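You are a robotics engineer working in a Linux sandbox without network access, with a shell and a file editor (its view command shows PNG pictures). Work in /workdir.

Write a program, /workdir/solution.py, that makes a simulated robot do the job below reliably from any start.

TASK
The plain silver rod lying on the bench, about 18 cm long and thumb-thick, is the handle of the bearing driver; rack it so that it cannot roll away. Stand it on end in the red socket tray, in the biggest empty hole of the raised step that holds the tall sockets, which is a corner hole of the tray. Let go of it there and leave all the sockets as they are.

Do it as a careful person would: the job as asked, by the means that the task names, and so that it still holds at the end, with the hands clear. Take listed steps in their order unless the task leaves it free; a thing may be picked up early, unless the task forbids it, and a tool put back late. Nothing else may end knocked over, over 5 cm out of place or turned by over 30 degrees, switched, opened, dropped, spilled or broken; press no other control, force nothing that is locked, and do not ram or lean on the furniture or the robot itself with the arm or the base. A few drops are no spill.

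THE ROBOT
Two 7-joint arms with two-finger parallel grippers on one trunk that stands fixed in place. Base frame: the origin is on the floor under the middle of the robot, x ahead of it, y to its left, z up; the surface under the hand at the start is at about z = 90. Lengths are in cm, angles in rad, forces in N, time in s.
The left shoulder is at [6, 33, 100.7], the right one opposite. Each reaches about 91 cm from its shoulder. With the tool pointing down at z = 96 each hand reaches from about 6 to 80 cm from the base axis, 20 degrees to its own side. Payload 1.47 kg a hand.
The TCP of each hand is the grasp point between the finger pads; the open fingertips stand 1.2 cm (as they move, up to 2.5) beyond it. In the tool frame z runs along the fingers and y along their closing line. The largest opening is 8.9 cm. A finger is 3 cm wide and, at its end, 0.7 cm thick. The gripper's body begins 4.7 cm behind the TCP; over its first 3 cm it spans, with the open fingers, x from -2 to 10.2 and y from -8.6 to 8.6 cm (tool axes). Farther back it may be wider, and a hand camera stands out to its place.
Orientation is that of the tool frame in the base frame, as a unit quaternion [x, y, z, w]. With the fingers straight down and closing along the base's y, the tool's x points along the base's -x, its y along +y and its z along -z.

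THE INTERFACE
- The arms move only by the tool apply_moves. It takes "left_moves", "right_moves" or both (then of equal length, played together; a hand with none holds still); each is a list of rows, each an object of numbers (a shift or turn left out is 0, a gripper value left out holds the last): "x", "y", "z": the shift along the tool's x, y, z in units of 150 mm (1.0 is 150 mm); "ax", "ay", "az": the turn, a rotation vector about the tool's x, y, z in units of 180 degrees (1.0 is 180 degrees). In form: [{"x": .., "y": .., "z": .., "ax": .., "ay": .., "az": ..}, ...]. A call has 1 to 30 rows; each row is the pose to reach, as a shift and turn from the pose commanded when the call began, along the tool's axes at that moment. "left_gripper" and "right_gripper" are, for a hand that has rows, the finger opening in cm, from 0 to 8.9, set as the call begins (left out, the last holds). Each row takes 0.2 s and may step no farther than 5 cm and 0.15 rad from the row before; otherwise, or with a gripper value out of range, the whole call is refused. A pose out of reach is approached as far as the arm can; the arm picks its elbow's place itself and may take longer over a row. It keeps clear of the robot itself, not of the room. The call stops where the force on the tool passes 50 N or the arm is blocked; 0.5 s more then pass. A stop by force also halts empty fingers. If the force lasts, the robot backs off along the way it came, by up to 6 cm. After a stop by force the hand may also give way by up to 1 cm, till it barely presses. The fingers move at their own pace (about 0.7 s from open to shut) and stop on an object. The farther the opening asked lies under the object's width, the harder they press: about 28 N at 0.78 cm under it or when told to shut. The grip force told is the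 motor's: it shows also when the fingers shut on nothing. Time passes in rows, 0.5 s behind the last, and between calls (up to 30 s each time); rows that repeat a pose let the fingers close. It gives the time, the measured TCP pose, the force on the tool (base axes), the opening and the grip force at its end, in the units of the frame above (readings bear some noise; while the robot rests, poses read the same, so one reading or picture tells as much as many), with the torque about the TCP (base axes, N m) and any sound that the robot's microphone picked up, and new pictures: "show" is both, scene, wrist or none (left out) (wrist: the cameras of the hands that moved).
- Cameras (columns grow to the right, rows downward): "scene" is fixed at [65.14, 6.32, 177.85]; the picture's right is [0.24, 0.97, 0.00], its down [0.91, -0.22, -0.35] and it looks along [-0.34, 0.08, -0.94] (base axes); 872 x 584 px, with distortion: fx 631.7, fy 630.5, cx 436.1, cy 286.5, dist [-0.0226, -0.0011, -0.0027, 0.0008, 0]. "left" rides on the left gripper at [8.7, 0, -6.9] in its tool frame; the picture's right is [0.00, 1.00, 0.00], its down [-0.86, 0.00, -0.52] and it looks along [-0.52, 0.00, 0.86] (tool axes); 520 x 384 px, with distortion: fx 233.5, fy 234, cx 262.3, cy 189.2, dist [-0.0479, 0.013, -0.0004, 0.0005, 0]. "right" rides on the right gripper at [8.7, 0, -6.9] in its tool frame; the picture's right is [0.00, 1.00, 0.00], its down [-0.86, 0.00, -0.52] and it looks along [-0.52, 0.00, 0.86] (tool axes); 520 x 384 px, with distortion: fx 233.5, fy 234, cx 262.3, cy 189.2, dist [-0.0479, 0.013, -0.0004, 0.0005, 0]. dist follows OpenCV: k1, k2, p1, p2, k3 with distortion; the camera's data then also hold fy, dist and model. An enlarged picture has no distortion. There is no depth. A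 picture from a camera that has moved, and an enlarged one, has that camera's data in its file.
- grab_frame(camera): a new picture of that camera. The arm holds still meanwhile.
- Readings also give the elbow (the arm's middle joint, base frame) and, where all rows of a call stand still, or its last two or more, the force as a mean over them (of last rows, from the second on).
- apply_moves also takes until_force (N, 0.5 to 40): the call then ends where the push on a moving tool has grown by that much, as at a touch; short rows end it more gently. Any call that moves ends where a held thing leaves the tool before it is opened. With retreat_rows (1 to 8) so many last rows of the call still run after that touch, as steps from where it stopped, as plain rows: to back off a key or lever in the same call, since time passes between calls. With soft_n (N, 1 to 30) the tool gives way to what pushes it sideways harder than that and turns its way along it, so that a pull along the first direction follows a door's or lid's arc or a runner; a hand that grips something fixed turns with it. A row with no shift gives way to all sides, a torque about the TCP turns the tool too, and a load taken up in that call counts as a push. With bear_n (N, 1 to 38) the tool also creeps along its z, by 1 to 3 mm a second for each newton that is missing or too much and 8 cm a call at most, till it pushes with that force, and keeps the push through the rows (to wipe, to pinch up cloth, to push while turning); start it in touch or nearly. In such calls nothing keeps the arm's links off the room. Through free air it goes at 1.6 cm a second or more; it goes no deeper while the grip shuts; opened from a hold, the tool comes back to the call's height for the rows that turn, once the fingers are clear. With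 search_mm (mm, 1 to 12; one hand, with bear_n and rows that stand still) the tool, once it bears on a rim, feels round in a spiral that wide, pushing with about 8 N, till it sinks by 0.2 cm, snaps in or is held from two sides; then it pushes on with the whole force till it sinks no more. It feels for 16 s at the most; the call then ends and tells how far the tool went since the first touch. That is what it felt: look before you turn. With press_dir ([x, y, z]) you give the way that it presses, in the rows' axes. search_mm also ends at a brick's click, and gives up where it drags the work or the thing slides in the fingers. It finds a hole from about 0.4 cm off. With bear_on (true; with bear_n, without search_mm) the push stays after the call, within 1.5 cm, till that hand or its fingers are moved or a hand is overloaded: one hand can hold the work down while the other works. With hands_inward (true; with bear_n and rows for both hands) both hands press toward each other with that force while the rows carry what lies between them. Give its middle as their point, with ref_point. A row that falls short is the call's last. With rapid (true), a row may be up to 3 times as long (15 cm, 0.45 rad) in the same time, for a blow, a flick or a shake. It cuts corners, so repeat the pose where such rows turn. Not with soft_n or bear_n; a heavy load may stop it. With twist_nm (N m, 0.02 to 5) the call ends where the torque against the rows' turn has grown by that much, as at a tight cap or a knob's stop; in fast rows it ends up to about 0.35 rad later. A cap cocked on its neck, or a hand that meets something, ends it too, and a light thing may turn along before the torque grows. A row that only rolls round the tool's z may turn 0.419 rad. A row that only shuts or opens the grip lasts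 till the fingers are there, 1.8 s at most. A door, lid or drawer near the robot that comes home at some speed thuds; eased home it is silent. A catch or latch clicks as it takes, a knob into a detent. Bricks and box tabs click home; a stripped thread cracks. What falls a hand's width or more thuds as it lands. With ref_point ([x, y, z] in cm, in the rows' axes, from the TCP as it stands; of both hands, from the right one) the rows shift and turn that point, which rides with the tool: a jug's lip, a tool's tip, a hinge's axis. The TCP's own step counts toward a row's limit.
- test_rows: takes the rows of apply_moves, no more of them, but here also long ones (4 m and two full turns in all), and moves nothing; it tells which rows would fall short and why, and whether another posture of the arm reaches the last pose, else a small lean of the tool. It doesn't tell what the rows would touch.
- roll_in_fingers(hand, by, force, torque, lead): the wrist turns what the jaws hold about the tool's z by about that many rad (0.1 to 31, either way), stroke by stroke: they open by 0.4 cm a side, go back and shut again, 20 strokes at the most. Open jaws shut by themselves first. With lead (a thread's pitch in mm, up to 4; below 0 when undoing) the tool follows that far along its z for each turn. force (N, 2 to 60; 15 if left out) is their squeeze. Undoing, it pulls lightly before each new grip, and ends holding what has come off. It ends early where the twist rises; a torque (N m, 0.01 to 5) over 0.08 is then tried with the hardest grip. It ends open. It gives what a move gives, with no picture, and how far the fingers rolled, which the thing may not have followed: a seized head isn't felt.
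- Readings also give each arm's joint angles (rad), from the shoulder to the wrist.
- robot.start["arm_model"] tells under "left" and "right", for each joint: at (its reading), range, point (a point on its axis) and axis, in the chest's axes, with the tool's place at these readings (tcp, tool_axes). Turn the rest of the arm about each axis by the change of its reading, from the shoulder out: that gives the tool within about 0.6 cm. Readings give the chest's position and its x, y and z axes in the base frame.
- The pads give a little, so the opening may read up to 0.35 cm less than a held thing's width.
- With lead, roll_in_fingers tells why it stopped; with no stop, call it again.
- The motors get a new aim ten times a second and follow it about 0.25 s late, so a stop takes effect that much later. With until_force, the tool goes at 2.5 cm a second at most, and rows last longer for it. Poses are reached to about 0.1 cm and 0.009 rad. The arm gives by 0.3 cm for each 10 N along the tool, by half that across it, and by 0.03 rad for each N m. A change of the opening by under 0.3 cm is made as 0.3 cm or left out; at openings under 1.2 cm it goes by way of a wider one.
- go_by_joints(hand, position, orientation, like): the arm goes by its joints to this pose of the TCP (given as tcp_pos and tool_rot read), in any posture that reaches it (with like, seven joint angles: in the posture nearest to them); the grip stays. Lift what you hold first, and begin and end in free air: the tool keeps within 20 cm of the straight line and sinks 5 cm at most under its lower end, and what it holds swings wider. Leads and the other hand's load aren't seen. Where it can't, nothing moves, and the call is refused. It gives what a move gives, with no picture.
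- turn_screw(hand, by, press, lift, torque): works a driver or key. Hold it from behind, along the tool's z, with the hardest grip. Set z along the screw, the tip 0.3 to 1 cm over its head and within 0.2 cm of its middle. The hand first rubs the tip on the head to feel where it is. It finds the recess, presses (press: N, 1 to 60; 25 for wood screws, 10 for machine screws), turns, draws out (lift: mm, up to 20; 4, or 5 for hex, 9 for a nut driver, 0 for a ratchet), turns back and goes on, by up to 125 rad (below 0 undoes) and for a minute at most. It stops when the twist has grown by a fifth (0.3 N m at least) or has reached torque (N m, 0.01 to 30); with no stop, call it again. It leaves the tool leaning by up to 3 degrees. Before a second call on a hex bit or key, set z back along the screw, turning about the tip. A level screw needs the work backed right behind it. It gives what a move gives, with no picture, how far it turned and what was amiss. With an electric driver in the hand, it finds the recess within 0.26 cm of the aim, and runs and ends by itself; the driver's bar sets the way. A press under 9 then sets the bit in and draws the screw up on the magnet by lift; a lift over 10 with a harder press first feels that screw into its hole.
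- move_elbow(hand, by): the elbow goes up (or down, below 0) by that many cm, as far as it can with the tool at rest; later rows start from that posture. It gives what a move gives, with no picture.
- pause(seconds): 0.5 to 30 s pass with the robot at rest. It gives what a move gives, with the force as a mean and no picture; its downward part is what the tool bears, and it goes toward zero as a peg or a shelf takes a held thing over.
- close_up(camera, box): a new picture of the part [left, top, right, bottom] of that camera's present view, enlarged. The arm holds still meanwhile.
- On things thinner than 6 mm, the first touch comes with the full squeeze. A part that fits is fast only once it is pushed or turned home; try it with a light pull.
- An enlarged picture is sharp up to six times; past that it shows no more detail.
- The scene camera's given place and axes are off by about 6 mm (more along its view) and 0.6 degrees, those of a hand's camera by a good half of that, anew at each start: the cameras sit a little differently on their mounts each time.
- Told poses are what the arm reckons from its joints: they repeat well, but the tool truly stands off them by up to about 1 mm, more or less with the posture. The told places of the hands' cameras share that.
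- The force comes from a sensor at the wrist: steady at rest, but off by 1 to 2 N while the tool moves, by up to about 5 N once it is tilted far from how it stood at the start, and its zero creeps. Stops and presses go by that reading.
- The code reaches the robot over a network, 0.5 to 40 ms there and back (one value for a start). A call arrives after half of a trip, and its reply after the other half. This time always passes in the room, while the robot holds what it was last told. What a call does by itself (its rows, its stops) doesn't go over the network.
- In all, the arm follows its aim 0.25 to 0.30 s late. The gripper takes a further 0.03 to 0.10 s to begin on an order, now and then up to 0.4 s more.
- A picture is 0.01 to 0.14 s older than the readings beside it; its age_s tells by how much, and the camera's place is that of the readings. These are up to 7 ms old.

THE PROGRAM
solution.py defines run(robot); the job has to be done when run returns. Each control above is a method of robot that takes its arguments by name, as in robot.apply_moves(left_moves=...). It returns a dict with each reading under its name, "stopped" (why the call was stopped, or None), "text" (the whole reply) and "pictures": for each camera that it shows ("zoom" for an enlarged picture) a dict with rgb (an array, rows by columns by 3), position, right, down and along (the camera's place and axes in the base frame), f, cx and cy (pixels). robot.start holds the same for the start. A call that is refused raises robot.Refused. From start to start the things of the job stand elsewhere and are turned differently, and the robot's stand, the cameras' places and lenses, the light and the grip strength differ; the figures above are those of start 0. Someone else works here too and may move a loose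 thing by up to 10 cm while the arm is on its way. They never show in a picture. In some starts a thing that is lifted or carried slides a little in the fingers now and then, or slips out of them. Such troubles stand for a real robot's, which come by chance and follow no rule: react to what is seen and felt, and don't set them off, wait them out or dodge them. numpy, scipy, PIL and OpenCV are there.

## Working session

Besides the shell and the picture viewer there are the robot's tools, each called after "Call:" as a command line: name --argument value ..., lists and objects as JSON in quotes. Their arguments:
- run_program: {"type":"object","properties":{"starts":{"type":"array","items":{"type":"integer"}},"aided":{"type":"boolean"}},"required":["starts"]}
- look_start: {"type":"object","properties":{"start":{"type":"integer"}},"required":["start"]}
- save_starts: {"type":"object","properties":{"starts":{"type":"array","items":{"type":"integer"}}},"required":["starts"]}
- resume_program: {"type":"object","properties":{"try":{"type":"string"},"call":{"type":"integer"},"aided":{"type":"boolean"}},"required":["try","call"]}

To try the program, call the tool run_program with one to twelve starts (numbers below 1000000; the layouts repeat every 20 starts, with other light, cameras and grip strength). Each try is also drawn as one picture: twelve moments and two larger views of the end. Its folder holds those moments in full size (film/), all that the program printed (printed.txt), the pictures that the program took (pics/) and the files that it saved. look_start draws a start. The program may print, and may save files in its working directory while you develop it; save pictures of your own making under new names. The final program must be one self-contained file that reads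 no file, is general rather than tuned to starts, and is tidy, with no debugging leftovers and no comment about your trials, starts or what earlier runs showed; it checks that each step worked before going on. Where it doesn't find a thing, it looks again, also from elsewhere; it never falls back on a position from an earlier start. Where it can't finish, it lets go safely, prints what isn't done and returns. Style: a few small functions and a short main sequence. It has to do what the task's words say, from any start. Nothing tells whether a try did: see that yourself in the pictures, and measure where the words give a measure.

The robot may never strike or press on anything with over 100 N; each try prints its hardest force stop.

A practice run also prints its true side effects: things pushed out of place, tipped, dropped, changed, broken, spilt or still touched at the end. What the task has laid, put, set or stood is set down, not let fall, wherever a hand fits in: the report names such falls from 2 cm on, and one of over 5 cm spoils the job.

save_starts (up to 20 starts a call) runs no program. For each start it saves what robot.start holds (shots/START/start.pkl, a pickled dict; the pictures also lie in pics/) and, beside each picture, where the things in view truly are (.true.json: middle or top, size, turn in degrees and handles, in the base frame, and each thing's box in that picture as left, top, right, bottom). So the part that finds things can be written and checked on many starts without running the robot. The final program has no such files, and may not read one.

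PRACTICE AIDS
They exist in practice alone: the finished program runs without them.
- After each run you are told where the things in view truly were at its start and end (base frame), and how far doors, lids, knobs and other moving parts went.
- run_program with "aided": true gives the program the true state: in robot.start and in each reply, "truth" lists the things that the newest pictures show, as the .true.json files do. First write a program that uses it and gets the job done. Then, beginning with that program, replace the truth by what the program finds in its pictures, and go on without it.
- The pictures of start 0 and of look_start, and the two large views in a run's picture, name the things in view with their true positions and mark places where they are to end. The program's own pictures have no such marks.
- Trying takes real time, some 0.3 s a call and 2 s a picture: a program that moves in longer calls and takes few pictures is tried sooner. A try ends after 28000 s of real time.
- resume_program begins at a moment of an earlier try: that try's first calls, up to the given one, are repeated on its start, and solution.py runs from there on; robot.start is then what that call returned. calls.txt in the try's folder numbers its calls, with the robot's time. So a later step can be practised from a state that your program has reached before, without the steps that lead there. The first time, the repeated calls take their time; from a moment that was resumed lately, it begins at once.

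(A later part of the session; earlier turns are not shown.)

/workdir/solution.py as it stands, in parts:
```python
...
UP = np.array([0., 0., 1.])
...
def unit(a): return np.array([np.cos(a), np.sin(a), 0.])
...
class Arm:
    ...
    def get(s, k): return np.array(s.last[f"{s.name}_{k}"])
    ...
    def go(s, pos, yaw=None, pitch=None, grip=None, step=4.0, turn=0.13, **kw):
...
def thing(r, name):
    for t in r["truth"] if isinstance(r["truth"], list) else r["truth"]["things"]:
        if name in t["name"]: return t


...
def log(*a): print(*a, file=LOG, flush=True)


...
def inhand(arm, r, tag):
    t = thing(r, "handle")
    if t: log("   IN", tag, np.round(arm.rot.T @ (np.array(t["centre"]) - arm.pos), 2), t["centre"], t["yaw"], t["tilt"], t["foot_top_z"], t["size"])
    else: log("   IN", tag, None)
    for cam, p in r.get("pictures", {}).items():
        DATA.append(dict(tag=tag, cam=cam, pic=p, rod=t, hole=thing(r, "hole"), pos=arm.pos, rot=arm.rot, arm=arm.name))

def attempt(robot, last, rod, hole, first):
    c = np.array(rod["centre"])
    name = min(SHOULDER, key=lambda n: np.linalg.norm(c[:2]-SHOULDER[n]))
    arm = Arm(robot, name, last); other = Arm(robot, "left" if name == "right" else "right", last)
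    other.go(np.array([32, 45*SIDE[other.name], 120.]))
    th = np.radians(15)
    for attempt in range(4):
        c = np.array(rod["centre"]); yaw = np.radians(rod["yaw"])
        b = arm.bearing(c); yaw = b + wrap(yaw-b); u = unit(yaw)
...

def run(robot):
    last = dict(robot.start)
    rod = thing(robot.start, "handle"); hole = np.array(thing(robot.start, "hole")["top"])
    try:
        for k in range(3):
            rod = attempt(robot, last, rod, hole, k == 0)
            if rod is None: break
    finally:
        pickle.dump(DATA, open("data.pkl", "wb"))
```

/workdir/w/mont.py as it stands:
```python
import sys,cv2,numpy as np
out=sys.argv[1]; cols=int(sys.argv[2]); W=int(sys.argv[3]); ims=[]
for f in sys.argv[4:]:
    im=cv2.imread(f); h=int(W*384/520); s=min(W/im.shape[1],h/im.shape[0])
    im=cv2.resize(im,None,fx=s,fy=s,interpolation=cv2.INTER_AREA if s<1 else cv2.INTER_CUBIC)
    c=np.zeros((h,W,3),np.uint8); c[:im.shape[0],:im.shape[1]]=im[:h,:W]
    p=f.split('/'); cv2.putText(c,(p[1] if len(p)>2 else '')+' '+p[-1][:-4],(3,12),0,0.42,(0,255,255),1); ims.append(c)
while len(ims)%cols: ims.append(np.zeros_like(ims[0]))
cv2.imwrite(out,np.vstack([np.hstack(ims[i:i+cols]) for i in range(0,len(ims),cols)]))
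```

```bash
cd /workdir; for s in 2 3 5 7 9 11 13 16; do echo == $s; grep -E "MOVED|STOP|IN (shut|lift|mid|stage|top|down|dropped|after)" runs/004_start$s/log.txt | sed -e "s/'name': 'driver handle', //; s/\[18.4, 2.4, 2.4\]//; s/  */ /g; s/; the commanded.*//; s/the force on the tool changed.*/force/" | cut -c1-100; done; grep TEST runs/004_start{13,2}/log.txt | cut -c1-700
```

```text
== 2
 IN shut [-0.67 0.01 2.02] [48.1, -19.7, 91.2] 115.0 0 [90.0, 92.4] 
STOP stopped in row 1 (right hand): the held thing left the tool
 IN lift [0.11 0.13 4.96] [48.2, -19.6, 91.2] 114.0 10 [89.8, 92.6] 
 IN dropped [0.11 0.13 4.96] [48.2, -19.6, 91.2] 114.0 10 [89.8, 92.6] 
 IN after [-1.16 0.09 20.8 ] [48.2, -19.6, 91.2] 114.0 10 [89.8, 92.6] 
 IN shut [-0.82 0.06 2.08] [48.3, -19.6, 91.2] 114.0 11 [89.8, 92.6] 
 IN lift [0.17 0.15 4.92] [48.3, -19.5, 91.3] 114.0 16 [89.8, 92.8] 
STOP stopped in row 1 (right hand): the held thing left the tool
 IN mid [-0.04 -0.41 5.08] [48.3, -19.5, 91.2] 114.0 16 [89.7, 92.7] 
 IN dropped [-0.04 -0.41 5.08] [48.3, -19.5, 91.2] 114.0 16 [89.7, 92.7] 
 IN after [-1.27 -0.46 20.82] [48.3, -19.5, 91.2] 114.0 16 [89.7, 92.7] 
 IN shut [-0.72 -0.01 2.04] [48.3, -19.5, 91.2] 114.0 16 [89.7, 92.6] 
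 IN lift [-0.78 0.02 2.03] [48.3, -19.6, 94.3] 114.0 15 [92.8, 95.7] 
 IN mid [-0.79 -0.03 2.1 ] [56.6, -12.0, 95.9] 30.0 22 [92.1, 99.7] 
 IN stage [-0.75 0. 2.15] [62.4, -8.8, 105.1] -3.0 90 [95.9, 114.3] 
 IN top [-0.97 0.08 2.16] [67.7, 2.1, 104.3] -7.0 90 [95.1, 113.5] 
STOP stopped in row 13 (right hand): force
 IN down [-0.98 0.03 2.16] [67.7, 2.3, 99.6] 11.0 90 [90.4, 108.8] 
== 3
MOVED at h 4 [53.4 9.4 91.2] {'centre': [49.8, 4.9, 91.2], 'size': , 'yaw': 107.0, 'tilt': 49, 'foot
 IN shut [-0.7 -0.08 2.05] [49.3, 4.6, 91.2] 97.0 2 [90.0, 92.4] 
 IN lift [-0.69 -0.05 2.05] [49.4, 4.6, 94.2] 97.0 2 [92.9, 95.5] 
 IN mid [-0.67 0.02 2.07] [49.6, 7.3, 95.9] -23.0 15 [92.4, 99.5] 
 IN stage [-0.66 0.09 2.12] [55.6, 4.6, 105.3] -8.0 90 [96.1, 114.5] 
 IN top [-0.65 0.06 2.1 ] [67.7, 7.3, 104.6] 20.0 90 [95.4, 113.8] 
STOP stopped in row 13 (left hand): force
 IN down [-0.63 0.07 2.14] [67.8, 7.4, 99.6] 0.0 90 [90.4, 108.8] 
== 5
 IN shut [-0.69 -0.04 2.06] [45.2, -4.5, 91.2] -87.0 1 [90.0, 92.4] 
 IN lift [-0.64 0.04 2.06] [45.0, -4.6, 94.2] -87.0 1 [93.0, 95.4] 
 IN mid [-0.67 -0.07 2.06] [58.4, -3.1, 95.9] 37.0 15 [92.4, 99.4] 
 IN stage [-0.66 0.02 2.14] [63.6, 0.7, 105.3] -155.0 90 [96.1, 114.5] 
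 IN top [-0.64 -0.06 2.21] [67.8, 12.4, 104.5] -160.0 90 [95.3, 113.7] 
STOP stopped in row 13 (right hand): force
 IN down [-0.65 -0.05 2.14] [67.7, 12.4, 99.6] 163.0 90 [90.4, 108.8] 
== 7
 IN shut [-0.71 -0.04 2.02] [49.5, 6.8, 91.2] 39.0 0 [90.0, 92.4] 
 IN lift [0.15 0.58 5.08] [49.9, 6.4, 91.2] 38.0 41 [89.5, 92.9] 
STOP stopped in row 1 (left hand): the held thing left the tool
 IN mid [0.24 0.73 5.01] [50.0, 6.3, 91.2] 38.0 48 [89.5, 92.9] 
 IN dropped [0.24 0.73 5.01] [50.0, 6.3, 91.2] 38.0 48 [89.5, 92.9] 
 IN after [-1.12 0.68 20.78] [50.0, 6.3, 91.2] 38.0 48 [89.5, 92.9] 
 IN shut [-0.62 -0.05 2.05] [50.0, 6.4, 91.2] 38.0 46 [89.5, 92.9] 
 IN lift [-0.62 -0.07 2.08] [50.0, 6.4, 94.1] 38.0 46 [92.4, 95.8] 
 IN mid [-0.74 -0.13 2.14] [49.7, 7.4, 95.9] -23.0 47 [91.9, 100.0] 
 IN stage [-0.67 -0.12 2.12] [55.7, 4.8, 105.2] -27.0 90 [96.0, 114.4] 
 IN top [-0.49 -0.12 2.03] [67.7, 7.3, 104.7] -31.0 90 [95.4, 113.9] 
STOP stopped in row 13 (left hand): force
 IN down [-0.48 -0.1 2.12] [67.7, 7.3, 99.6] -15.0 89 [90.4, 108.8] 
== 9
 IN shut [-0.63 0.08 1.97] [57.9, -27.2, 91.2] 18.0 1 [90.0, 92.5] 
 IN lift [-0.72 0.02 1.96] [57.8, -27.3, 94.3] 18.0 1 [93.0, 95.5] 
STOP stopped in row 4 (right hand): the held thing left the tool
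 IN mid [-2.41 1.77 6.9 ] [56.0, -14.3, 91.2] 28.0 120 [89.6, 92.8] 
 IN dropped [-2.42 1.18 6.9 ] [55.7, -13.8, 91.2] 28.0 151 [89.6, 92.8] 
 IN after [-2.37 1.09 20.83] [55.7, -13.8, 91.2] 28.0 151 [89.6, 92.8] 
 IN shut [-0.7 0.06 2.08] [55.7, -13.9, 91.2] 28.0 151 [89.6, 92.8] 
 IN lift [-0.64 0.13 2.12] [55.8, -13.9, 94.1] 28.0 151 [92.5, 95.8] 
 IN mid [-0.66 0.06 2.07] [56.7, -12.1, 95.9] 30.0 148 [92.0, 99.8] 
 IN stage [-0.65 0.04 2.06] [62.4, -8.9, 105.3] 151.0 90 [96.1, 114.5] 
 IN top [-0.69 0.09 2.11] [67.8, 2.2, 104.5] 133.0 90 [95.3, 113.7] 
STOP stopped in row 13 (right hand): force
 IN down [-0.68 0.01 2.06] [67.7, 2.4, 99.6] 88.0 90 [90.4, 108.8] 
== 11
 IN shut [-0.69 -0.01 2.05] [52.8, -21.5, 91.2] -113.0 0 [90.0, 92.4] 
 IN lift [-0.65 0.07 2.08] [52.7, -21.5, 94.2] -113.0 4 [92.9, 95.5] 
 IN mid [-0.58 -0.06 2.14] [58.4, -3.1, 95.7] 37.0 16 [92.1, 99.4] 
 IN stage [-0.51 -0.06 2.11] [63.6, 0.7, 105.6] -175.0 90 [96.3, 114.8] 
 IN top [-0.56 -0.05 2.17] [67.7, 12.4, 104.3] -124.0 90 [95.1, 113.6] 
STOP stopped in row 12 (right hand): force
 IN down [-0.49 -0.03 2.15] [67.8, 12.4, 99.6] -87.0 90 [90.4, 108.8] 
== 13
 IN shut [-0.72 0. 2.02] [51.6, -15.6, 91.2] -158.0 0 [90.0, 92.4] 
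 IN lift [-0.7 0.08 1.99] [51.6, -15.6, 94.3] -158.0 1 [93.0, 95.5] 
STOP stopped in row 15 (right hand): the held thing left the tool
 IN mid [0.02 0.51 6.01] [53.6, -13.3, 91.2] -65.0 12 [89.8, 92.6] 
 IN dropped [0.02 0.51 6.01] [53.6, -13.3, 91.2] -65.0 12 [89.8, 92.6] 
 IN after [-0.65 0.49 20.8 ] [53.6, -13.3, 91.2] -65.0 12 [89.8, 92.6] 
 IN shut [-0.66 -0. 2.02] [53.6, -13.3, 91.2] -65.0 13 [89.7, 92.6] 
 IN lift [-0.62 -0.02 2.02] [53.7, -13.4, 94.2] -65.0 12 [92.7, 95.7] 
STOP stopped in row 9 (right hand): the held thing left the tool
 IN mid [-0.6 0.08 6.21] [55.0, -12.6, 91.2] -17.0 16 [89.7, 92.7] 
 IN dropped [-0.6 0.08 6.21] [55.0, -12.6, 91.2] -17.0 16 [89.7, 92.7] 
 IN after [-1.06 0.17 20.85] [55.0, -12.6, 91.2] -17.0 16 [89.7, 92.7] 
 IN shut [-0.74 -0.06 2.05] [55.0, -12.5, 91.2] -17.0 15 [89.7, 92.6] 
 IN lift [-0.7 0.01 2.06] [55.0, -12.6, 94.1] -17.0 15 [92.6, 95.6] 
STOP stopped in row 7 (right hand): the held thing left the tool
 IN mid [-1.02 -0. 6.81] [56.2, -12.3, 91.2] 13.0 15 [89.7, 92.7] 
 IN dropped [-1.02 -0. 6.81] [56.2, -12.3, 91.2] 13.0 15 [89.7, 92.7] 
 IN after [-1.100e+00 2.000e-02 2.075e+01] [56.2, -12.3, 91.2] 13.0 15 [89.7, 92.7] 
== 16
 IN shut [-0.72 -0.04 2.11] [35.3, -30.4, 91.2] -139.0 0 [90.0, 92.4] 
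 IN lift [-0.67 0.03 2.16] [35.2, -30.4, 94.1] -139.0 1 [92.9, 95.4] 
STOP stopped in row 15 (right hand): the held thing left the tool
 IN mid [-0.23 1.72 6.17] [44.2, -18.0, 91.2] -50.0 28 [89.6, 92.8] 
 IN dropped [-0.23 1.72 6.17] [44.2, -18.0, 91.2] -50.0 28 [89.6, 92.8] 
 IN after [-0.87 1.71 20.82] [44.2, -18.0, 91.2] -50.0 28 [89.6, 92.8] 
 IN shut [-0.65 -0.01 2.08] [44.2, -18.0, 91.2] -50.0 27 [89.6, 92.8] 
 IN lift [-0.68 -0.06 2.12] [44.3, -18.0, 94.1] -50.0 28 [92.5, 95.8] 
STOP stopped in row 6 (right hand): the held thing left the tool
 IN mid [-1.59 4.34 5.97] [45.5, -17.6, 91.2] -27.0 90 [90.0, 92.4] 
 IN dropped [-1.72 4.68 5.98] [45.3, -17.9, 91.2] -27.0 107 [89.7, 92.7] 
 IN after [-2.57 4.72 20.78] [45.3, -17.9, 91.2] -27.0 107 [89.7, 92.7] 
MOVED at h 4 [ 45.3 -17.9 91.2] {'centre': [48.4, -21.6, 91.2], 'size': , 'yaw': -1.0, 'tilt': 39, '
 IN shut [-0.68 0.02 2.06] [49.9, -25.1, 91.2] 44.0 161 [89.7, 92.7] 
 IN lift [-0.73 0.02 2.1 ] [49.9, -25.2, 94.2] 44.0 161 [92.7, 95.7] 
STOP stopped in row 4 (right hand): the held thing left the tool
 IN mid [-5.55 5.24 6.75] [51.3, -20.1, 91.2] 42.0 162 [89.7, 92.7] 
 IN dropped [-5.55 5.24 6.75] [51.3, -20.1, 91.2] 42.0 162 [89.7, 92.7] 
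 IN after [-5.95 5.24 20.77] [51.3, -20.1, 91.2] 42.0 162 [89.7, 92.7] 
runs/004_start13/log.txt:TEST {'stopped': None, 'text': 'right hand would fall short: row 5, 6, 7 (row 5: joint 7 at its end (1 is at the shoulder); short by 0.7 cm and 1.187 rad; another posture of the arm reaches the last pose)', 'right hand would fall short': 'row 5, 6, 7 (row 5: joint 7 at its end (1 is at the shoulder); short by 0.7 cm and 1.187 rad; another posture of the arm reaches the last pose)', 'pictures': {}}
runs/004_start13/log.txt:TEST {'stopped': None, 'text': 'every row is in reach', 'every row is in reach': '', 'pictures': {}}
runs/004_start13/log.txt:TEST {'stopped': None, 'text': 'every row is in reach', 'every row is in reach': '', 'pictures': {}}
runs/004_start2/log.txt:TEST {'stopped': None, 'text': 'every row is in reach', 'every row is in reach': '', 'pictures': {}}
runs/004_start2/log.txt:TEST {'stopped': None, 'text': 'every row is in reach', 'every row is in reach': '', 'pictures': {}}
runs/004_start2/log.txt:TEST {'stopped': None, 'text': 'every row is in reach', 'every row is in reach': '', 'pictures': {}}
```

```bash
cd /workdir; for s in 2 7 13 16; do echo == $s; tr -d '\n' < runs/004_start$s/log.txt | sed -E 's/(right t|left t|   IN|STOP|MOVED)/\n\1/g' | grep -E "^(right|left) t|STOP|IN shut" | sed -E 's/ +/ /g; s/q \[[^]]*\]//; s/go \[[^]]*\]//; s/; the comm.*//' | grep -B1 -A4 "IN shut" | cut -c1-130 | grep -v "IN shut" | head -n 17; done; python3 w/mont.py w/a.png 2 700 $(ls runs/004_start5/pics/*zoom.png) $(ls runs/004_start2/pics/*right.png | sed -n 4,6p)
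```

```text
== 2
right t 9.9  [115. -15.] err [ 0.01 -0.03 -0.02] [-0.1 -0. ]  F [-1.1 -0.1 0.1] [-0.03 -0.06 0.01] w 2.39 27.3
STOP stopped in row 1 (right hand): the held thing 
left the tool
right t 11.0  [115. -15.] err [0.01 0. 0.03] [-0.1 0.3]  F [-0.3 0.1 -0.2] [-0.01 -0.04 0.02] w 0.0 23.1
right t 14.9  [115. 0.] err [-0.06 0.03 0. ] [ 0.1 -0.1]  F [-0.3 0.2 0. ] [-0.03 -0.04 0. ] w 8.89 0.0
--
right t 22.8  [114. -15.] err [-0.02 0.09 -0.01] [ 0.2 -0.2]  F [-0.2 0.2 -0.2] [-0.01 -0.09 0.06] w 2.36 27.7
right t 23.6  [114. -15.] err [-0.01 -0.05 0.1 ] [0. 0.]  F [ 0. -0.1 -0.1] [0. 0. 0.] w 2.36 0.0
STOP stopped in row 1 (right hand): the held thing 
left the tool
right t 24.2  [30. 0.] err [-9.04 -6.43 -1.89] [ 79.9 -14.2]  F [-0.2 0. -0.1] [-0.01 -0.04 0.01] w 0.0 22.8
--
right t 34.7  [114. -15.] err [-0. 0.02 -0.02] [-0.1 0. ]  F [0.1 0.3 0.2] [ 0.07 0. -0.02] w 2.32 27.7
right t 35.7  [114. -15.] err [-0.05 -0.04 0.06] [-0.1 0.1]  F [-0.1 -0.1 -2.1] [0.03 0.01 0. ] w 2.32 27.8
right t 38.6  [30. 0.] err [0. 0.1 0. ] [0.2 0.1]  F [-0.2 -0.1 -1.6] [ 0.04 -0.03 -0.01] w 2.32 28.5
right t 41.6  [30. 75.] err [ 0.01 0.01 -0.11] [-0.1 -0.2]  F [-0.7 0.9 -3.5] [ 0.06 -0.17 -0.16] w 2.32 27.9
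right t 43.0  [30. 75.] err [-0. -0.11 0.01] [0. 0.]  F [-0.6 0.9 -3.6] [ 0.06 -0.15 -0.16] w 2.32 28.0
== 7
left t 14.4  [ 39. -15.] err [ 0.04 -0.03 -0.04] [-0.1 -0.1]  F [-0.2 -0.4 -0.1] [ 0.07 -0.05 0. ] w 2.39 27.7
left t 15.2  [ 39. -15.] err [0.02 0.06 0.14] [ 0.4 -0.3]  F [ 0.4 -1. -0.4] [ 0.13 0.08 -0.03] w 2.29 1.7
STOP stopped in row 1 (left hand): the held thing 
left the tool
left t 15.7  [-23. 0.] err [ 0.13 0.54 -1.9 ] [ 59.9 -14.7]  F [ 0.4 -0.9 -0.3] [ 0.12 0.08 -0.03] w 0.0 22.7
--
left t 26.0  [ 38. -15.] err [-0.03 0.01 0.02] [-0.2 0.2]  F [-0.5 -0.8 -0.4] [ 0.08 0.08 -0.02] w 2.31 27.6
left t 27.0  [ 38. -15.] err [-0.02 0. -0.04] [0.2 0.3]  F [ 0.4 -0.8 -2. ] [ 0.14 0.04 -0.02] w 2.31 27.6
left t 29.3  [-23. 0.] err [0.08 0.02 0.05] [0. 0.4]  F [ 0. -0.1 -2.2] [-0.01 -0.04 0. ] w 2.31 27.9
left t 32.8  [-23. 75.] err [-0. -0.04 -0.09] [-0.2 -0.4]  F [ 0.1 1.8 -2. ] [-0.07 -0.02 -0.25] w 2.31 27.6
left t 34.2  [-23. 75.] err [ 0.04 -0.01 0.01] [-0.1 -0.3]  F [ 0.2 1.2 -1.9] [-0.05 0. -0.2 ] w 2.31 27.8
== 13
right t 20.0  [-158. -15.] err [-0.02 0.01 -0.03] [-0.4 0.1]  F [-0.2 0. -0.4] [ 0.03 -0.13 -0.02] w 2.42 27.6
right t 21.0  [-158. -15.] err [ 0.03 -0.08 0.03] [ 0.2 -0.3]  F [ 0. -0.2 -2.4] [0.02 0.03 0.01] w 2.42 28.0
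STOP stopped in row 15 (right hand): the held thing 
left the tool
right t 24.4  [30. 0.] err [-2.87 -1.76 -0.83] [-80.9 -6.4]  F [ 0.1 -0.4 0. ] [0.07 0.02 0. ] w 0.0 23.1
--
right t 34.6  [-65. -15.] err [-0.01 0.03 -0.03] [ 0.2 -0.3]  F [-0.3 -0.9 0.1] [0.23 0.14 0.09] w 2.3 27.6
right t 35.5  [-65. -15.] err [ 0.04 -0.04 -0.01] [-0.2 0. ]  F [ 0.7 -1.2 -2. ] [ 0.12 0.06 -0.01] w 2.3 27.9
STOP stopped in row 9 (right hand): the held thing 
left the tool
right t 37.8  [30. 0.] err [-1.16 -0.87 -0.66] [-32.6 -4.9]  F [ 0. -0.3 -0.1] [ 0.04 -0.01 0. ] w 0.0 22.5
--
right t 48.1  [-17. -15.] err [ 0.03 0.03 -0.01] [ 0.1 -0.1]  F [-0.6 -0.3 0. ] [ 0.08 -0.04 -0.01] w 2.3 27.8
right t 48.9  [-17. -15.] err [ 0.01 0.01 -0.09] [ 0.1 -0.1]  F [ 0.1 -0.7 -2.2] [ 0.09 0. -0.02] w 2.3 28.1
STOP stopped in row 7 (right hand): the held thing 
left the tool
right t 50.9  [30. 0.] err [-0.07 -0.1 -0.01] [-3.2 -0.9]  F [-0.1 -0.3 0. ] [ 0.04 -0.02 0. ] w 0.0 22.3
== 16
right t 18.2  [-139. -15.] err [ 0.04 -0. 0.05] [ 0. -0.2]  F [0.3 0.2 0.2] [0.04 0.02 0.04] w 2.4 27.7
right t 19.0  [-139. -15.] err [ 0.02 -0.02 0.02] [0. 0.3]  F [ 0. 0.1 -1.7] [-0.03 0.02 0.01] w 2.4 27.6
STOP stopped in row 15 (right hand): the held thing 
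left the tool
right t 22.4  [35. 0.] err [-7.83 -9.44 -0.68] [-70.4 -6. ]  F [-0.2 0. 0.2] [ 0. -0.03 0.01] w 0.0 22.4
--
right t 34.0  [-50. -15.] err [-0.03 0.02 0.04] [0. 0.1]  F [0.3 0.2 0. ] [ 0. -0.03 -0.01] w 2.4 27.9
right t 34.8  [-50. -15.] err [ 0.07 -0.04 -0.03] [ 0. -0.1]  F [ 0.2 -0.3 -1.7] [ 0.01 -0.01 -0.02] w 2.4 27.7
STOP stopped in row 6 (right hand): the held thing 
left the tool
right t 36.4  [35. 0.] err [-4.87 -6.23 -1.13] [-47.9 -8.6]  F [ 0.3 -0.2 0.2] [0.03 0.06 0.01] w 0.0 22.5
--
right t 55.6  [ 44. -15.] err [-0.01 0.01 0.01] [-0.4 -0.2]  F [-0.6 -0.2 -0.2] [ 0.03 0.02 -0.04] w 2.31 28.0
right t 56.4  [ 44. -15.] err [ 0.02 -0.05 0.04] [ 0.1 -0. ]  F [ 0. -0.3 -1.9] [ 0.06 -0.05 0. ] w 2.31 27.8
STOP stopped in row 4 (right hand): the held thing 
left the tool
right t 57.6  [35. 0.] err [-0.85 -4.59 -0.49] [ 2.4 -4.4]  F [-0.3 -0.3 0. ] [ 0.05 -0.06 0.01] w 0.0 22.2
```

View /workdir/w/a.png

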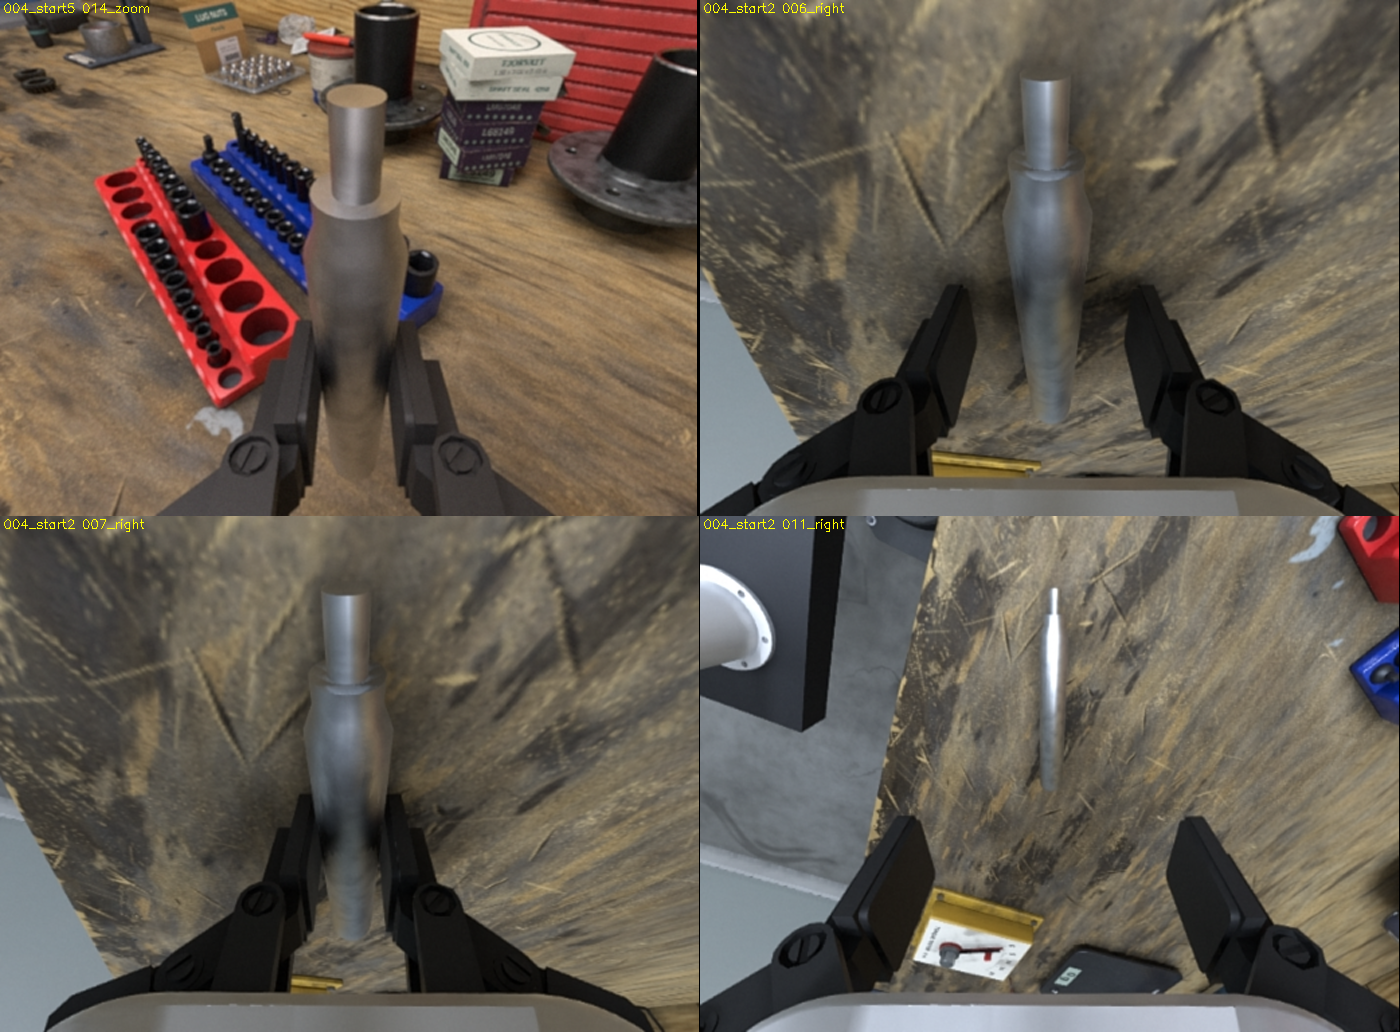

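```bash
cd /workdir; cp solution.py w/collect1.py; python3 - <<'E'
s=open('solution.py').read()
s=s[:s.index('def attempt(')]
s+='''
def run(robot):
    last = dict(robot.start)
    rod = thing(robot.start, "handle"); hole = np.array(thing(robot.start, "hole")["top"])
    arm = Arm(robot, "right", last); other = Arm(robot, "left", last)
    other.go(np.array([32, 45, 120.]))
    P = np.array([48, -5., 96])
    for k in range(4):
        th = 0
        for j in range(3):
            c = np.array(rod["centre"]); yaw = np.radians(rod["yaw"]); yaw = (yaw + np.pi/2) % np.pi - np.pi/2
            g = c.copy(); g[2] = 92.55
            arm.go(g + 10*UP, yaw, -th, grip=6)
            r = arm.go(g + 3*UP, yaw, -th, show="wrist"); r = robot.pause(seconds=1); rod = thing(r, "handle")
            if np.linalg.norm(np.array(rod["centre"]) - c) < 0.5: break
        arm.go(g, yaw, -th, until_force=6)
        r = arm.go(g, yaw, -th, grip=0); inhand(arm, r, "shut")
        r = arm.go(g + 2*UP); inhand(arm, r, "lift")
        for j in range(8):
            r = arm.go(np.array([47, -14 - 8*(j % 2), 95.]), 0, 0, step=2); inhand(arm, r, "carry")
            if arm.get("gripper_width") < 1.5 or r["stopped"]: break
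        else:
            arm.go(arm.pos - 2.4*UP, until_force=5); arm.go(arm.pos, grip=6)
        r = robot.pause(seconds=1.5); rod = thing(r, "handle"); inhand(arm, r, "free")
    arm.go(arm.pos + 5*UP, grip=6)
    for th in (0, 15, 25):
        arm.go(np.array([47, -32, 98.]), 0, -np.radians(th), grip=2.4)
        arm.go(np.array([47, -32, 93.6]))
        arm.go(np.array([47, -32, 92.]), step=0.1, until_force=3)
        log("TOUCH", th, arm.pos, arm.get("contact_force"))
        arm.go(np.array([47, -32, 98.]))
'''
open('solution.py','w').write(s)
E
```

```text
(no output)
```

Call:
run_program --starts '[13,16]' --aided true

```text
start 13: the program ran to its end; ended at 88 s after 60 calls; force stops 0; side effects: none; picture: runs/005_start13/film.png
truly, at the start (base frame, cm): driver handle middle [51.6, -15.6, 91.2], turned -158.0 degrees; red tray back row 1 hole top [67.7, 2.3, 90.4], turned -105.0 degrees; short socket middle [64.3, 4.4, 91.7], turned -111.0 degrees; short socket middle [64.9, 6.4, 91.7], turned -131.0 degrees; short socket middle [65.4, 8.4, 91.7], turned -107.0 degrees; short socket middle [66.0, 10.5, 91.7], turned -139.0 degrees; short socket middle [66.8, 12.6, 91.8], turned -35.0 degrees; short socket middle [67.5, 15.0, 91.8], turned -109.0 degrees; short socket middle [68.3, 17.6, 91.8], turned -105.0 degrees; short socket middle [69.1, 20.4, 91.8], turned -103.0 degrees; deep socket middle [71.9, 15.8, 93.5], turned -85.0 degrees; socket tray middle [70.4, 18.2, 91.9], turned -105.0 degrees
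truly, at the end (base frame, cm): driver handle middle [46.9, -22.0, 91.2], turned 180.0 degrees; red tray back row 1 hole top [67.7, 2.3, 90.4], turned -105.0 degrees; red peak pointer middle [54.8, -56.7, 94.6], turned to 0.0 degrees (shut 0.0, open 62.0); tester hex middle [50.2, -58.9, 95.0], turned to 0.0 degrees (shut 0.0, open 60.0); small drive adapter middle [73.7, -4.5, 91.7], turned -64.0 degrees; large drive adapter middle [74.3, -2.5, 92.2], turned -62.0 degrees; short socket middle [64.3, 4.4, 91.7], turned -111.0 degrees; deep socket middle [78.3, -5.0, 93.5], turned 36.0 degrees; short socket middle [75.1, -0.5, 91.7], turned -152.0 degrees; short socket middle [64.9, 6.4, 91.7], turned -131.0 degrees; deep socket middle [79.1, -2.1, 93.5], turned 110.0 degrees; short socket middle [75.6, 1.5, 91.7], turned 16.0 degrees; short socket middle [65.4, 8.4, 91.7], turned -107.0 degrees
truly, parts that move: red peak pointer turns from 0 (shut) to 62 (open) degrees: 0 at the start, 0 to 0 on the way, 0 at the end; tester hex turns from 0 (shut) to 60 (open) degrees: 0 at the start, 0 to 0 on the way, 0 at the end

start 16: the program ran to its end; ended at 99 s after 66 calls; force stops 0; side effects: none; picture: runs/005_start16/film.png
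truly, at the start (base frame, cm): driver handle middle [35.2, -30.4, 91.2], turned -139.0 degrees; red tray back row 1 hole top [62.7, 7.3, 90.4], turned -105.0 degrees; short socket middle [59.3, 9.4, 91.7], turned -111.0 degrees; short socket middle [59.9, 11.4, 91.7], turned -131.0 degrees; short socket middle [60.4, 13.4, 91.7], turned -107.0 degrees; short socket middle [61.0, 15.5, 91.7], turned -139.0 degrees; short socket middle [61.8, 17.6, 91.8], turned -35.0 degrees; short socket middle [62.5, 20.0, 91.8], turned -109.0 degrees; small drive adapter middle [68.7, 0.5, 91.7], turned -64.0 degrees; large drive adapter middle [69.3, 2.6, 92.2], turned -62.0 degrees; short socket middle [63.3, 22.6, 91.8], turned -105.0 degrees; short socket middle [70.1, 4.5, 91.7], turned -152.0 degrees; short socket middle [70.6, 6.5, 91.7], turned 16.0 degrees; deep socket middle [66.9, 20.8, 93.5], turned -85.0 degrees; short socket middle [71.2, 8.7, 91.7], turned 66.0 degrees; short socket middle [64.1, 25.4, 91.8], turned -103.0 degrees
truly, at the end (base frame, cm): driver handle middle [47.0, -22.2, 91.2], turned -180.0 degrees; red tray back row 1 hole top [62.7, 7.3, 90.4], turned -105.0 degrees; parts scale tare button middle [66.4, -63.5, 91.9], slid to -0.0 (shut 0.0, open 0.2); parts scale middle [75.0, -58.0, 90.9], turned -90.0 degrees; small drive adapter middle [68.7, 0.5, 91.7], turned -64.0 degrees; large drive adapter middle [69.3, 2.6, 92.2], turned -62.0 degrees; deep socket middle [73.3, 0.0, 93.5], turned 36.0 degrees; short socket middle [59.3, 9.4, 91.7], turned -111.0 degrees; short socket middle [70.1, 4.5, 91.7], turned -152.0 degrees; rusty punch middle [61.3, -71.9, 90.6], turned -65.0 degrees; deep socket middle [74.1, 3.0, 93.5], turned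 110.0 degrees
truly, parts that move: tester hex turns from 0 (shut) to 60 (open) degrees: 0 at the start, 0 to 0 on the way, 0 at the end; red peak pointer turns from 0 (shut) to 62 (open) degrees: 0 at the start, 0 to 0 on the way, 0 at the end; parts scale tare button slides from 0 (shut) to 2 (open) mm: -0 at the start, -0 to -0 on the way, -0 at the end
```

```bash
cd /workdir; for s in 13 16; do echo == $s; grep -E "TOUCH|held|IN " runs/005_start$s/log.txt | sed -E 's/ +/ /g; s/; the comm.*//' | awk '/IN/{sub(/\] \[.*/,"]")}1' | tr '\n' '|' | sed 's/| IN shut/\n shut/g; s/| IN carry//g'; echo; done
```

```text
== 13
 IN shut [ 0.09 -0.06 1.39]| IN lift [0.06 0.01 1.46]|STOP stopped in row 5 (right hand): the held thing left the tool [ 5.09 -2.65 3.68]| IN free [ 5.09 -2.65 3.68]
 shut [-0.11 -0.04 1.35]| IN lift [-0.1 0.02 1.43] [-0.12 -0.03 1.36]|STOP stopped in row 5 (right hand): the held thing left the tool [ 0.08 -1.34 3.8 ]| IN free [ 0.08 -1.34 3.8 ]
 shut [0.08 0.03 1.4 ]| IN lift [0.05 0.01 1.48] [ 0.11 -0.01 1.52]|STOP stopped in row 4 (right hand): the held thing left the tool [ 0.06 -5.27 3.83]| IN free [ 0.06 -5.27 3.83]
 shut [-0.01 -0.04 1.35]| IN lift [0.03 0.03 1.36] [-0. 0.03 1.44] [-0.06 -0.03 1.39] [-0.05 -0.03 1.41] [-0.06 -0. 1.37] [ 0.01 -0.05 1.37] [-0.03 -0. 1.43] [-0.05 0.03 1.42] [ 0.03 -0.05 1.38]| IN free [-0.06 -0.01 1.41]|TOUCH 0 [ 46.99 -32.02 92.52] [-0.4 -0.6 0.8]|TOUCH 15 [ 46.99 -32.01 92.82] [ 0. -0.8 0.6]|TOUCH 25 [ 47.09 -31.93 92.92] [-0.2 -0.9 0.6]|
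== 16
 IN shut [-0.02 -0.04 1.36]| IN lift [0.02 0.02 1.34]|STOP stopped in row 6 (right hand): the held thing left the tool [-3.23 4.93 3.65]| IN free [-3.23 4.93 3.65]
 shut [ 0.06 -0.03 1.4 ]| IN lift [0.03 0.05 1.46] [ 0.07 -0.05 1.41] [0.02 0.02 1.43] [ 0.03 -0.06 1.49]|STOP stopped in row 5 (right hand): the held thing left the tool [ 0.07 -5.28 3.81]| IN free [ 0.07 -5.28 3.81]
 shut [-0.16 -0.03 1.31]| IN lift [-0.09 -0.07 1.31] [-0.13 -0.02 1.31] [-0.14 -0.06 1.38]|STOP stopped in row 5 (right hand): the held thing left the tool [-0.04 -4.81 3.79]| IN free [ 0.06 -20.71 3.7 ]
 shut [ 0.02 -0.01 1.33]| IN lift [-0.01 0.02 1.4 ] [ 0.01 -0.04 1.4 ] [-0.03 0.03 1.3 ] [-0.06 0. 1.38] [-0. -0. 1.4] [-0.02 -0.05 1.38] [-0.02 0.03 1.4 ] [-0.01 -0.04 1.36] [-0.04 -0.05 1.39]| IN free [0.02 0.14 1.46]|TOUCH 0 [ 46.98 -31.97 92.47] [-0.2 0.1 0.2]|TOUCH 15 [ 47.04 -32.01 92.77] [-0.5 0. 0.7]|TOUCH 25 [ 47. -31.97 92.89] [-0.6 0. 1.1]|
```

```bash
cd /workdir; python3 - <<'E'
s=open('solution.py').read()
s=s[:s.index('def run(')]
s+='''
def run(robot):
    last = dict(robot.start)
    rod = thing(robot.start, "handle"); hole = np.array(thing(robot.start, "hole")["top"])
    arm = Arm(robot, "right", last); other = Arm(robot, "left", last)
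    other.go(np.array([32, 45, 120.]))
    th = np.radians(15)
    for k in range(4):
        for j in range(3):
            c = np.array(rod["centre"]); yaw = np.radians(rod["yaw"]); yaw = (yaw + np.pi/2) % np.pi - np.pi/2
            g = c.copy(); g[2] = 92.85
            arm.go(g + 10*UP, yaw, -th, grip=6)
            r = arm.go(g + 3*UP, yaw, -th, show="wrist"); r = robot.pause(seconds=1); rod = thing(r, "handle")
            if np.linalg.norm(np.array(rod["centre"]) - c) < 0.5: break
        arm.go(g, yaw, -th, until_force=6)
        r = arm.go(g, yaw, -th, grip=0); inhand(arm, r, "shut")
        r = arm.go(g + 5*UP, None, 0.15, turn=0.145); inhand(arm, r, "lift")
        if arm.get("gripper_width") > 1.5 and not r["stopped"]:
            r = arm.go(np.array([52, -14, 102.]), 0.3, np.pi/2 - th, turn=0.145); inhand(arm, r, "up")
        for j in range(10):
            if arm.get("gripper_width") < 1.5 or r["stopped"]: break
            r = arm.go(np.array([52, -14 - 8*(1 - j % 2), 103.]), step=2); inhand(arm, r, "carry")
        else:
            return
        r = robot.pause(seconds=2.5); rod = thing(r, "handle"); inhand(arm, r, "free")
        arm.go(arm.pos + 12*UP - 5*unit(0.3), grip=8); arm.go(arm.pos, None, 0)
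        if rod["centre"][2] > 92 or rod["centre"][2] < 90: return
'''
open('solution.py','w').write(s)
E
```

```text
(no output)
```

Call:
run_program --starts '[13,16,2,9]' --aided true

```text
start 13: the program ran to its end; ended at 33 s after 18 calls; force stops 0; side effects: driver handle is still touched; picture: runs/006_start13/film.png
truly, at the start (base frame, cm): driver handle middle [51.6, -15.6, 91.2], turned -158.0 degrees; red tray back row 1 hole top [67.7, 2.3, 90.4], turned -105.0 degrees; short socket middle [64.3, 4.4, 91.7], turned -111.0 degrees; short socket middle [64.9, 6.4, 91.7], turned -131.0 degrees; short socket middle [65.4, 8.4, 91.7], turned -107.0 degrees; short socket middle [66.0, 10.5, 91.7], turned -139.0 degrees; short socket middle [66.8, 12.6, 91.8], turned -35.0 degrees; short socket middle [67.5, 15.0, 91.8], turned -109.0 degrees; short socket middle [68.3, 17.6, 91.8], turned -105.0 degrees; short socket middle [69.1, 20.4, 91.8], turned -103.0 degrees; deep socket middle [71.9, 15.8, 93.5], turned -85.0 degrees; socket tray middle [70.4, 18.2, 91.9], turned -105.0 degrees
truly, at the end (base frame, cm): driver handle middle [54.0, -13.3, 100.1], turned -163.0 degrees; red tray back row 1 hole top [67.7, 2.3, 90.4], turned -105.0 degrees; short socket middle [64.3, 4.4, 91.7], turned -111.0 degrees; small drive adapter middle [73.7, -4.5, 91.7], turned -64.0 degrees; short socket middle [64.9, 6.4, 91.7], turned -131.0 degrees; large drive adapter middle [74.3, -2.5, 92.2], turned -62.0 degrees; short socket middle [65.4, 8.4, 91.7], turned -107.0 degrees; short socket middle [75.1, -0.5, 91.7], turned -152.0 degrees; deep socket middle [78.3, -5.0, 93.5], turned 36.0 degrees; short socket middle [66.0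, 10.5, 91.7], turned -139.0 degrees; short socket middle [75.6, 1.5, 91.7], turned 16.0 degrees; deep socket middle [79.1, -2.1, 93.5], turned 110.0 degrees; short socket middle [76.2, 3.7, 91.7], turned 66.0 degrees; short socket middle [66.8, 12.6, 91.8], turned -35.0 degrees; deep socket middle [79.9, 0.9, 93.5], turned 73.0 degrees; short socket middle [76.7, 5.7, 91.7], turned -142.0 degrees
truly, parts that move: red peak pointer turns from 0 (shut) to 62 (open) degrees: 0 at the start, 0 to 0 on the way, 0 at the end; tester hex turns from 0 (shut) to 60 (open) degrees: 0 at the start, 0 to 0 on the way, 0 at the end

start 16: the program ran to its end; ended at 32 s after 18 calls; force stops 0; side effects: driver handle is still touched; picture: runs/006_start16/film.png
truly, at the start (base frame, cm): driver handle middle [35.2, -30.4, 91.2], turned -139.0 degrees; red tray back row 1 hole top [62.7, 7.3, 90.4], turned -105.0 degrees; short socket middle [59.3, 9.4, 91.7], turned -111.0 degrees; short socket middle [59.9, 11.4, 91.7], turned -131.0 degrees; short socket middle [60.4, 13.4, 91.7], turned -107.0 degrees; short socket middle [61.0, 15.5, 91.7], turned -139.0 degrees; short socket middle [61.8, 17.6, 91.8], turned -35.0 degrees; short socket middle [62.5, 20.0, 91.8], turned -109.0 degrees; small drive adapter middle [68.7, 0.5, 91.7], turned -64.0 degrees; large drive adapter middle [69.3, 2.6, 92.2], turned -62.0 degrees; short socket middle [63.3, 22.6, 91.8], turned -105.0 degrees; short socket middle [70.1, 4.5, 91.7], turned -152.0 degrees; short socket middle [70.6, 6.5, 91.7], turned 16.0 degrees; deep socket middle [66.9, 20.8, 93.5], turned -85.0 degrees; short socket middle [71.2, 8.7, 91.7], turned 66.0 degrees; short socket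 middle [64.1, 25.4, 91.8], turned -103.0 degrees
truly, at the end (base frame, cm): driver handle middle [53.6, -14.3, 99.2], turned -74.0 degrees; red tray back row 1 hole top [62.7, 7.3, 90.4], turned -105.0 degrees; small drive adapter middle [68.7, 0.5, 91.7], turned -64.0 degrees; large drive adapter middle [69.3, 2.6, 92.2], turned -62.0 degrees; deep socket middle [73.3, 0.0, 93.5], turned 36.0 degrees; short socket middle [59.3, 9.4, 91.7], turned -111.0 degrees; short socket middle [70.1, 4.5, 91.7], turned -152.0 degrees; short socket middle [59.9, 11.4, 91.7], turned -131.0 degrees; deep socket middle [74.1, 3.0, 93.5], turned 110.0 degrees; short socket middle [70.6, 6.5, 91.7], turned 16.0 degrees; short socket middle [60.4, 13.4, 91.7], turned -107.0 degrees; short socket middle [71.2, 8.7, 91.7], turned 66.0 degrees; deep socket middle [74.9, 5.9, 93.5], turned 73.0 degrees; short socket middle [61.0, 15.5, 91.7], turned -139.0 degrees; short socket middle [71.7, 10.7, 91.7], turned -142.0 degrees; deep socket middle [75.6, 8.7, 93.5], turned 36.0 degrees
truly, parts that move: tester hex turns from 0 (shut) to 60 (open) degrees: 0 at the start, 0 to 0 on the way, 0 at the end; red peak pointer turns from 0 (shut) to 62 (open) degrees: 0 at the start, 0 to 0 on the way, 0 at the end

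start 2: the program ran to its end; ended at 37 s after 19 calls; force stops 0; side effects: driver handle is still touched; picture: runs/006_start2/film.png
truly, at the start (base frame, cm): driver handle middle [48.1, -19.7, 91.2], turned 115.0 degrees; red tray back row 1 hole top [67.7, 2.3, 90.4], turned -105.0 degrees; tester hex middle [50.3, -58.8, 95.0], turned to 0.0 degrees (shut 0.0, open 60.0); short socket middle [64.3, 4.4, 91.7], turned -111.0 degrees; red peak pointer middle [54.8, -56.7, 94.6], turned to 0.0 degrees (shut 0.0, open 62.0); short socket middle [64.9, 6.4, 91.7], turned -131.0 degrees; short socket middle [65.4, 8.4, 91.7], turned -107.0 degrees; short socket middle [66.0, 10.5, 91.7], turned -139.0 degrees; short socket middle [66.8, 12.6, 91.8], turned -35.0 degrees; short socket middle [67.5, 15.0, 91.8], turned -109.0 degrees; short socket middle [68.3, 17.6, 91.8], turned -105.0 degrees; short socket middle [69.1, 20.4, 91.8], turned -103.0 degrees; deep socket middle [71.9, 15.8, 93.5], turned -85.0 degrees; socket tray middle [70.4, 18.2, 91.9], turned -105.0 degrees; deep socket middle [72.8, 18.5, 93.5], turned -113.0 degrees
truly, at the end (base frame, cm): driver handle middle [53.6, -13.5, 103.1], turned 48.0 degrees; red tray back row 1 hole top [67.7, 2.3, 90.4], turned -105.0 degrees; short socket middle [64.3, 4.4, 91.7], turned -111.0 degrees; small drive adapter middle [73.7, -4.5, 91.7], turned -64.0 degrees; short socket middle [64.9, 6.4, 91.7], turned -131.0 degrees; large drive adapter middle [74.3, -2.4, 92.2], turned -62.0 degrees; short socket middle [65.4, 8.4, 91.7], turned -107.0 degrees; short socket middle [75.1, -0.5, 91.7], turned -152.0 degrees; deep socket middle [78.3, -5.0, 93.5], turned 36.0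 degrees; short socket middle [66.0, 10.5, 91.7], turned -139.0 degrees; short socket middle [75.6, 1.5, 91.7], turned 16.0 degrees; deep socket middle [79.1, -2.0, 93.5], turned 110.0 degrees; short socket middle [76.2, 3.7, 91.7], turned 66.0 degrees; short socket middle [66.8, 12.6, 91.8], turned -35.0 degrees; deep socket middle [79.9, 0.9, 93.5], turned 73.0 degrees; short socket middle [76.7, 5.7, 91.7], turned -142.0 degrees
truly, parts that move: tester hex turns from 0 (shut) to 60 (open) degrees: 0 at the start, 0 to 0 on the way, 0 at the end; red peak pointer turns from 0 (shut) to 62 (open) degrees: 0 at the start, 0 to 0 on the way, 0 at the end

start 9: the program ran to its end; ended at 36 s after 21 calls; force stops 0; side effects: driver handle is still touched; picture: runs/006_start9/film.png
truly, at the start (base frame, cm): driver handle middle [57.8, -27.2, 91.2], turned 18.0 degrees; red tray back row 1 hole top [67.7, 2.3, 90.4], turned -105.0 degrees; short socket middle [64.3, 4.4, 91.7], turned -111.0 degrees; short socket middle [64.9, 6.4, 91.7], turned -131.0 degrees; short socket middle [65.4, 8.4, 91.7], turned -107.0 degrees; short socket middle [66.0, 10.5, 91.7], turned -139.0 degrees; short socket middle [66.8, 12.6, 91.8], turned -35.0 degrees
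truly, at the end (base frame, cm): driver handle middle [53.4, -13.6, 99.2], turned 130.0 degrees; red tray back row 1 hole top [67.7, 2.3, 90.4], turned -105.0 degrees; short socket middle [64.3, 4.4, 91.7], turned -111.0 degrees; small drive adapter middle [73.7, -4.5, 91.7], turned -64.0 degrees; short socket middle [64.9, 6.4, 91.7], turned -131.0 degrees; large drive adapter middle [74.3, -2.5, 92.2], turned -62.0 degrees; short socket middle [65.4, 8.4, 91.7], turned -107.0 degrees; short socket middle [75.1, -0.5, 91.7], turned -152.0 degrees; deep socket middle [78.3, -5.0, 93.5], turned 36.0 degrees; short socket middle [66.0, 10.5, 91.7], turned -139.0 degrees; short socket middle [75.6, 1.5, 91.7], turned 16.0 degrees; deep socket middle [79.1, -2.1, 93.5], turned 110.0 degrees; short socket middle [76.2, 3.7, 91.7], turned 66.0 degrees; short socket middle [66.8, 12.6, 91.8], turned -35.0 degrees; deep socket middle [79.9, 0.9, 93.5], turned 73.0 degrees; short socket middle [76.7, 5.7, 91.7], turned -142.0 degrees
truly, parts that move: red peak pointer turns from 0 (shut) to 62 (open) degrees: 0 at the start, 0 to 0 on the way, 0 at the end; tester hex turns from 0 (shut) to 60 (open) degrees: 0 at the start, 0 to 0 on the way, 0 at the end
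```

```bash
cd /workdir; for s in 13 16 2 9; do echo == $s; grep -E "TOUCH|held|IN " runs/006_start$s/log.txt | sed -E 's/ +/ /g; s/; the comm.*//; s/ \[18.4.*//' | sed -E '/carry|shut|lift/s/\] \[[^]]*\] [-0-9.]+ ([0-9]+) .*/] \1/' | tr '\n' '|' | sed 's/| IN shut/\n shut/g; s/| IN carry//g'; echo; done
```

```text
== 13
 IN shut [ 0.43 -0.02 1.59] 0| IN lift [0.41 0.02 1.54] 23| IN up [-2.29 -0.03 2.74] [53.9, -13.3, 99.2] -168.0 82 [89.9, 108.5] [-2.3 0. 2.83] 82 [-2.32 -0.03 2.79] 82 [-2.3 -0.04 2.8 ] 82 [-2.33 -0.05 2.74] 82 [-2.3 -0.06 2.8 ] 82 [-2.34 0.06 2.73] 82 [-2.39 0.06 2.78] 82 [-2.34 0.06 2.79] 82 [-2.35 -0.02 2.76] 82 [-2.32 0.09 2.76] 82|
== 16
 IN shut [0.45 0. 1.61] 0| IN lift [ 0.5 -0.02 1.61] 24| IN up [ 0.49 -0.03 1.68] [53.6, -13.4, 102.0] 113.0 90 [92.8, 111.2] [0.48 0.04 1.65] 90 [ 0.46 -0.03 1.68] 90 [ 0.52 -0.02 1.64] 90 [ 0.45 -0.02 1.61] 90 [-3.44 -0.04 2.47] 91 [-3.4 -0.02 2.47] 91 [-3.43 -0.03 2.41] 92 [-3.42 0.07 2.41] 92 [-3.42 -0.06 2.44] 92 [-3.39 0.02 2.32] 90|
== 2
 IN shut [ 0.44 -0.04 1.58] 1| IN lift [0.4 0. 1.55] 24| IN up [0.53 0.01 1.59] [53.5, -13.4, 102.1] -53.0 90 [92.9, 111.3] [0.49 0.05 1.6 ] 90 [0.52 0.02 1.61] 90 [ 0.49 -0.04 1.58] 90 [0.47 0.03 1.57] 90 [0.47 0.02 1.57] 90 [0.49 0.01 1.59] 90 [0.5 0.04 1.59] 90 [ 0.54 -0.03 1.53] 90 [ 0.49 -0. 1.62] 90 [0.49 0.03 1.62] 90|
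== 9
 IN shut [0.4 0.09 1.62] 38| IN lift [0.47 0.06 1.63] 44| IN up [0.49 0.05 1.6 ] [53.6, -13.6, 102.1] -29.0 90 [92.9, 111.3] [0.47 0.05 1.59] 90 [0.43 0.08 1.58] 90 [0.4 0.06 1.61] 90 [ 0.46 -0.02 1.59] 90 [0.46 0.08 1.61] 90 [0.41 0.01 1.63] 90 [0.4 0.05 1.63] 90 [0.46 0.06 1.62] 90 [-3.27 0.03 2.38] 90 [-3.34 -0.03 2.43] 90|
```

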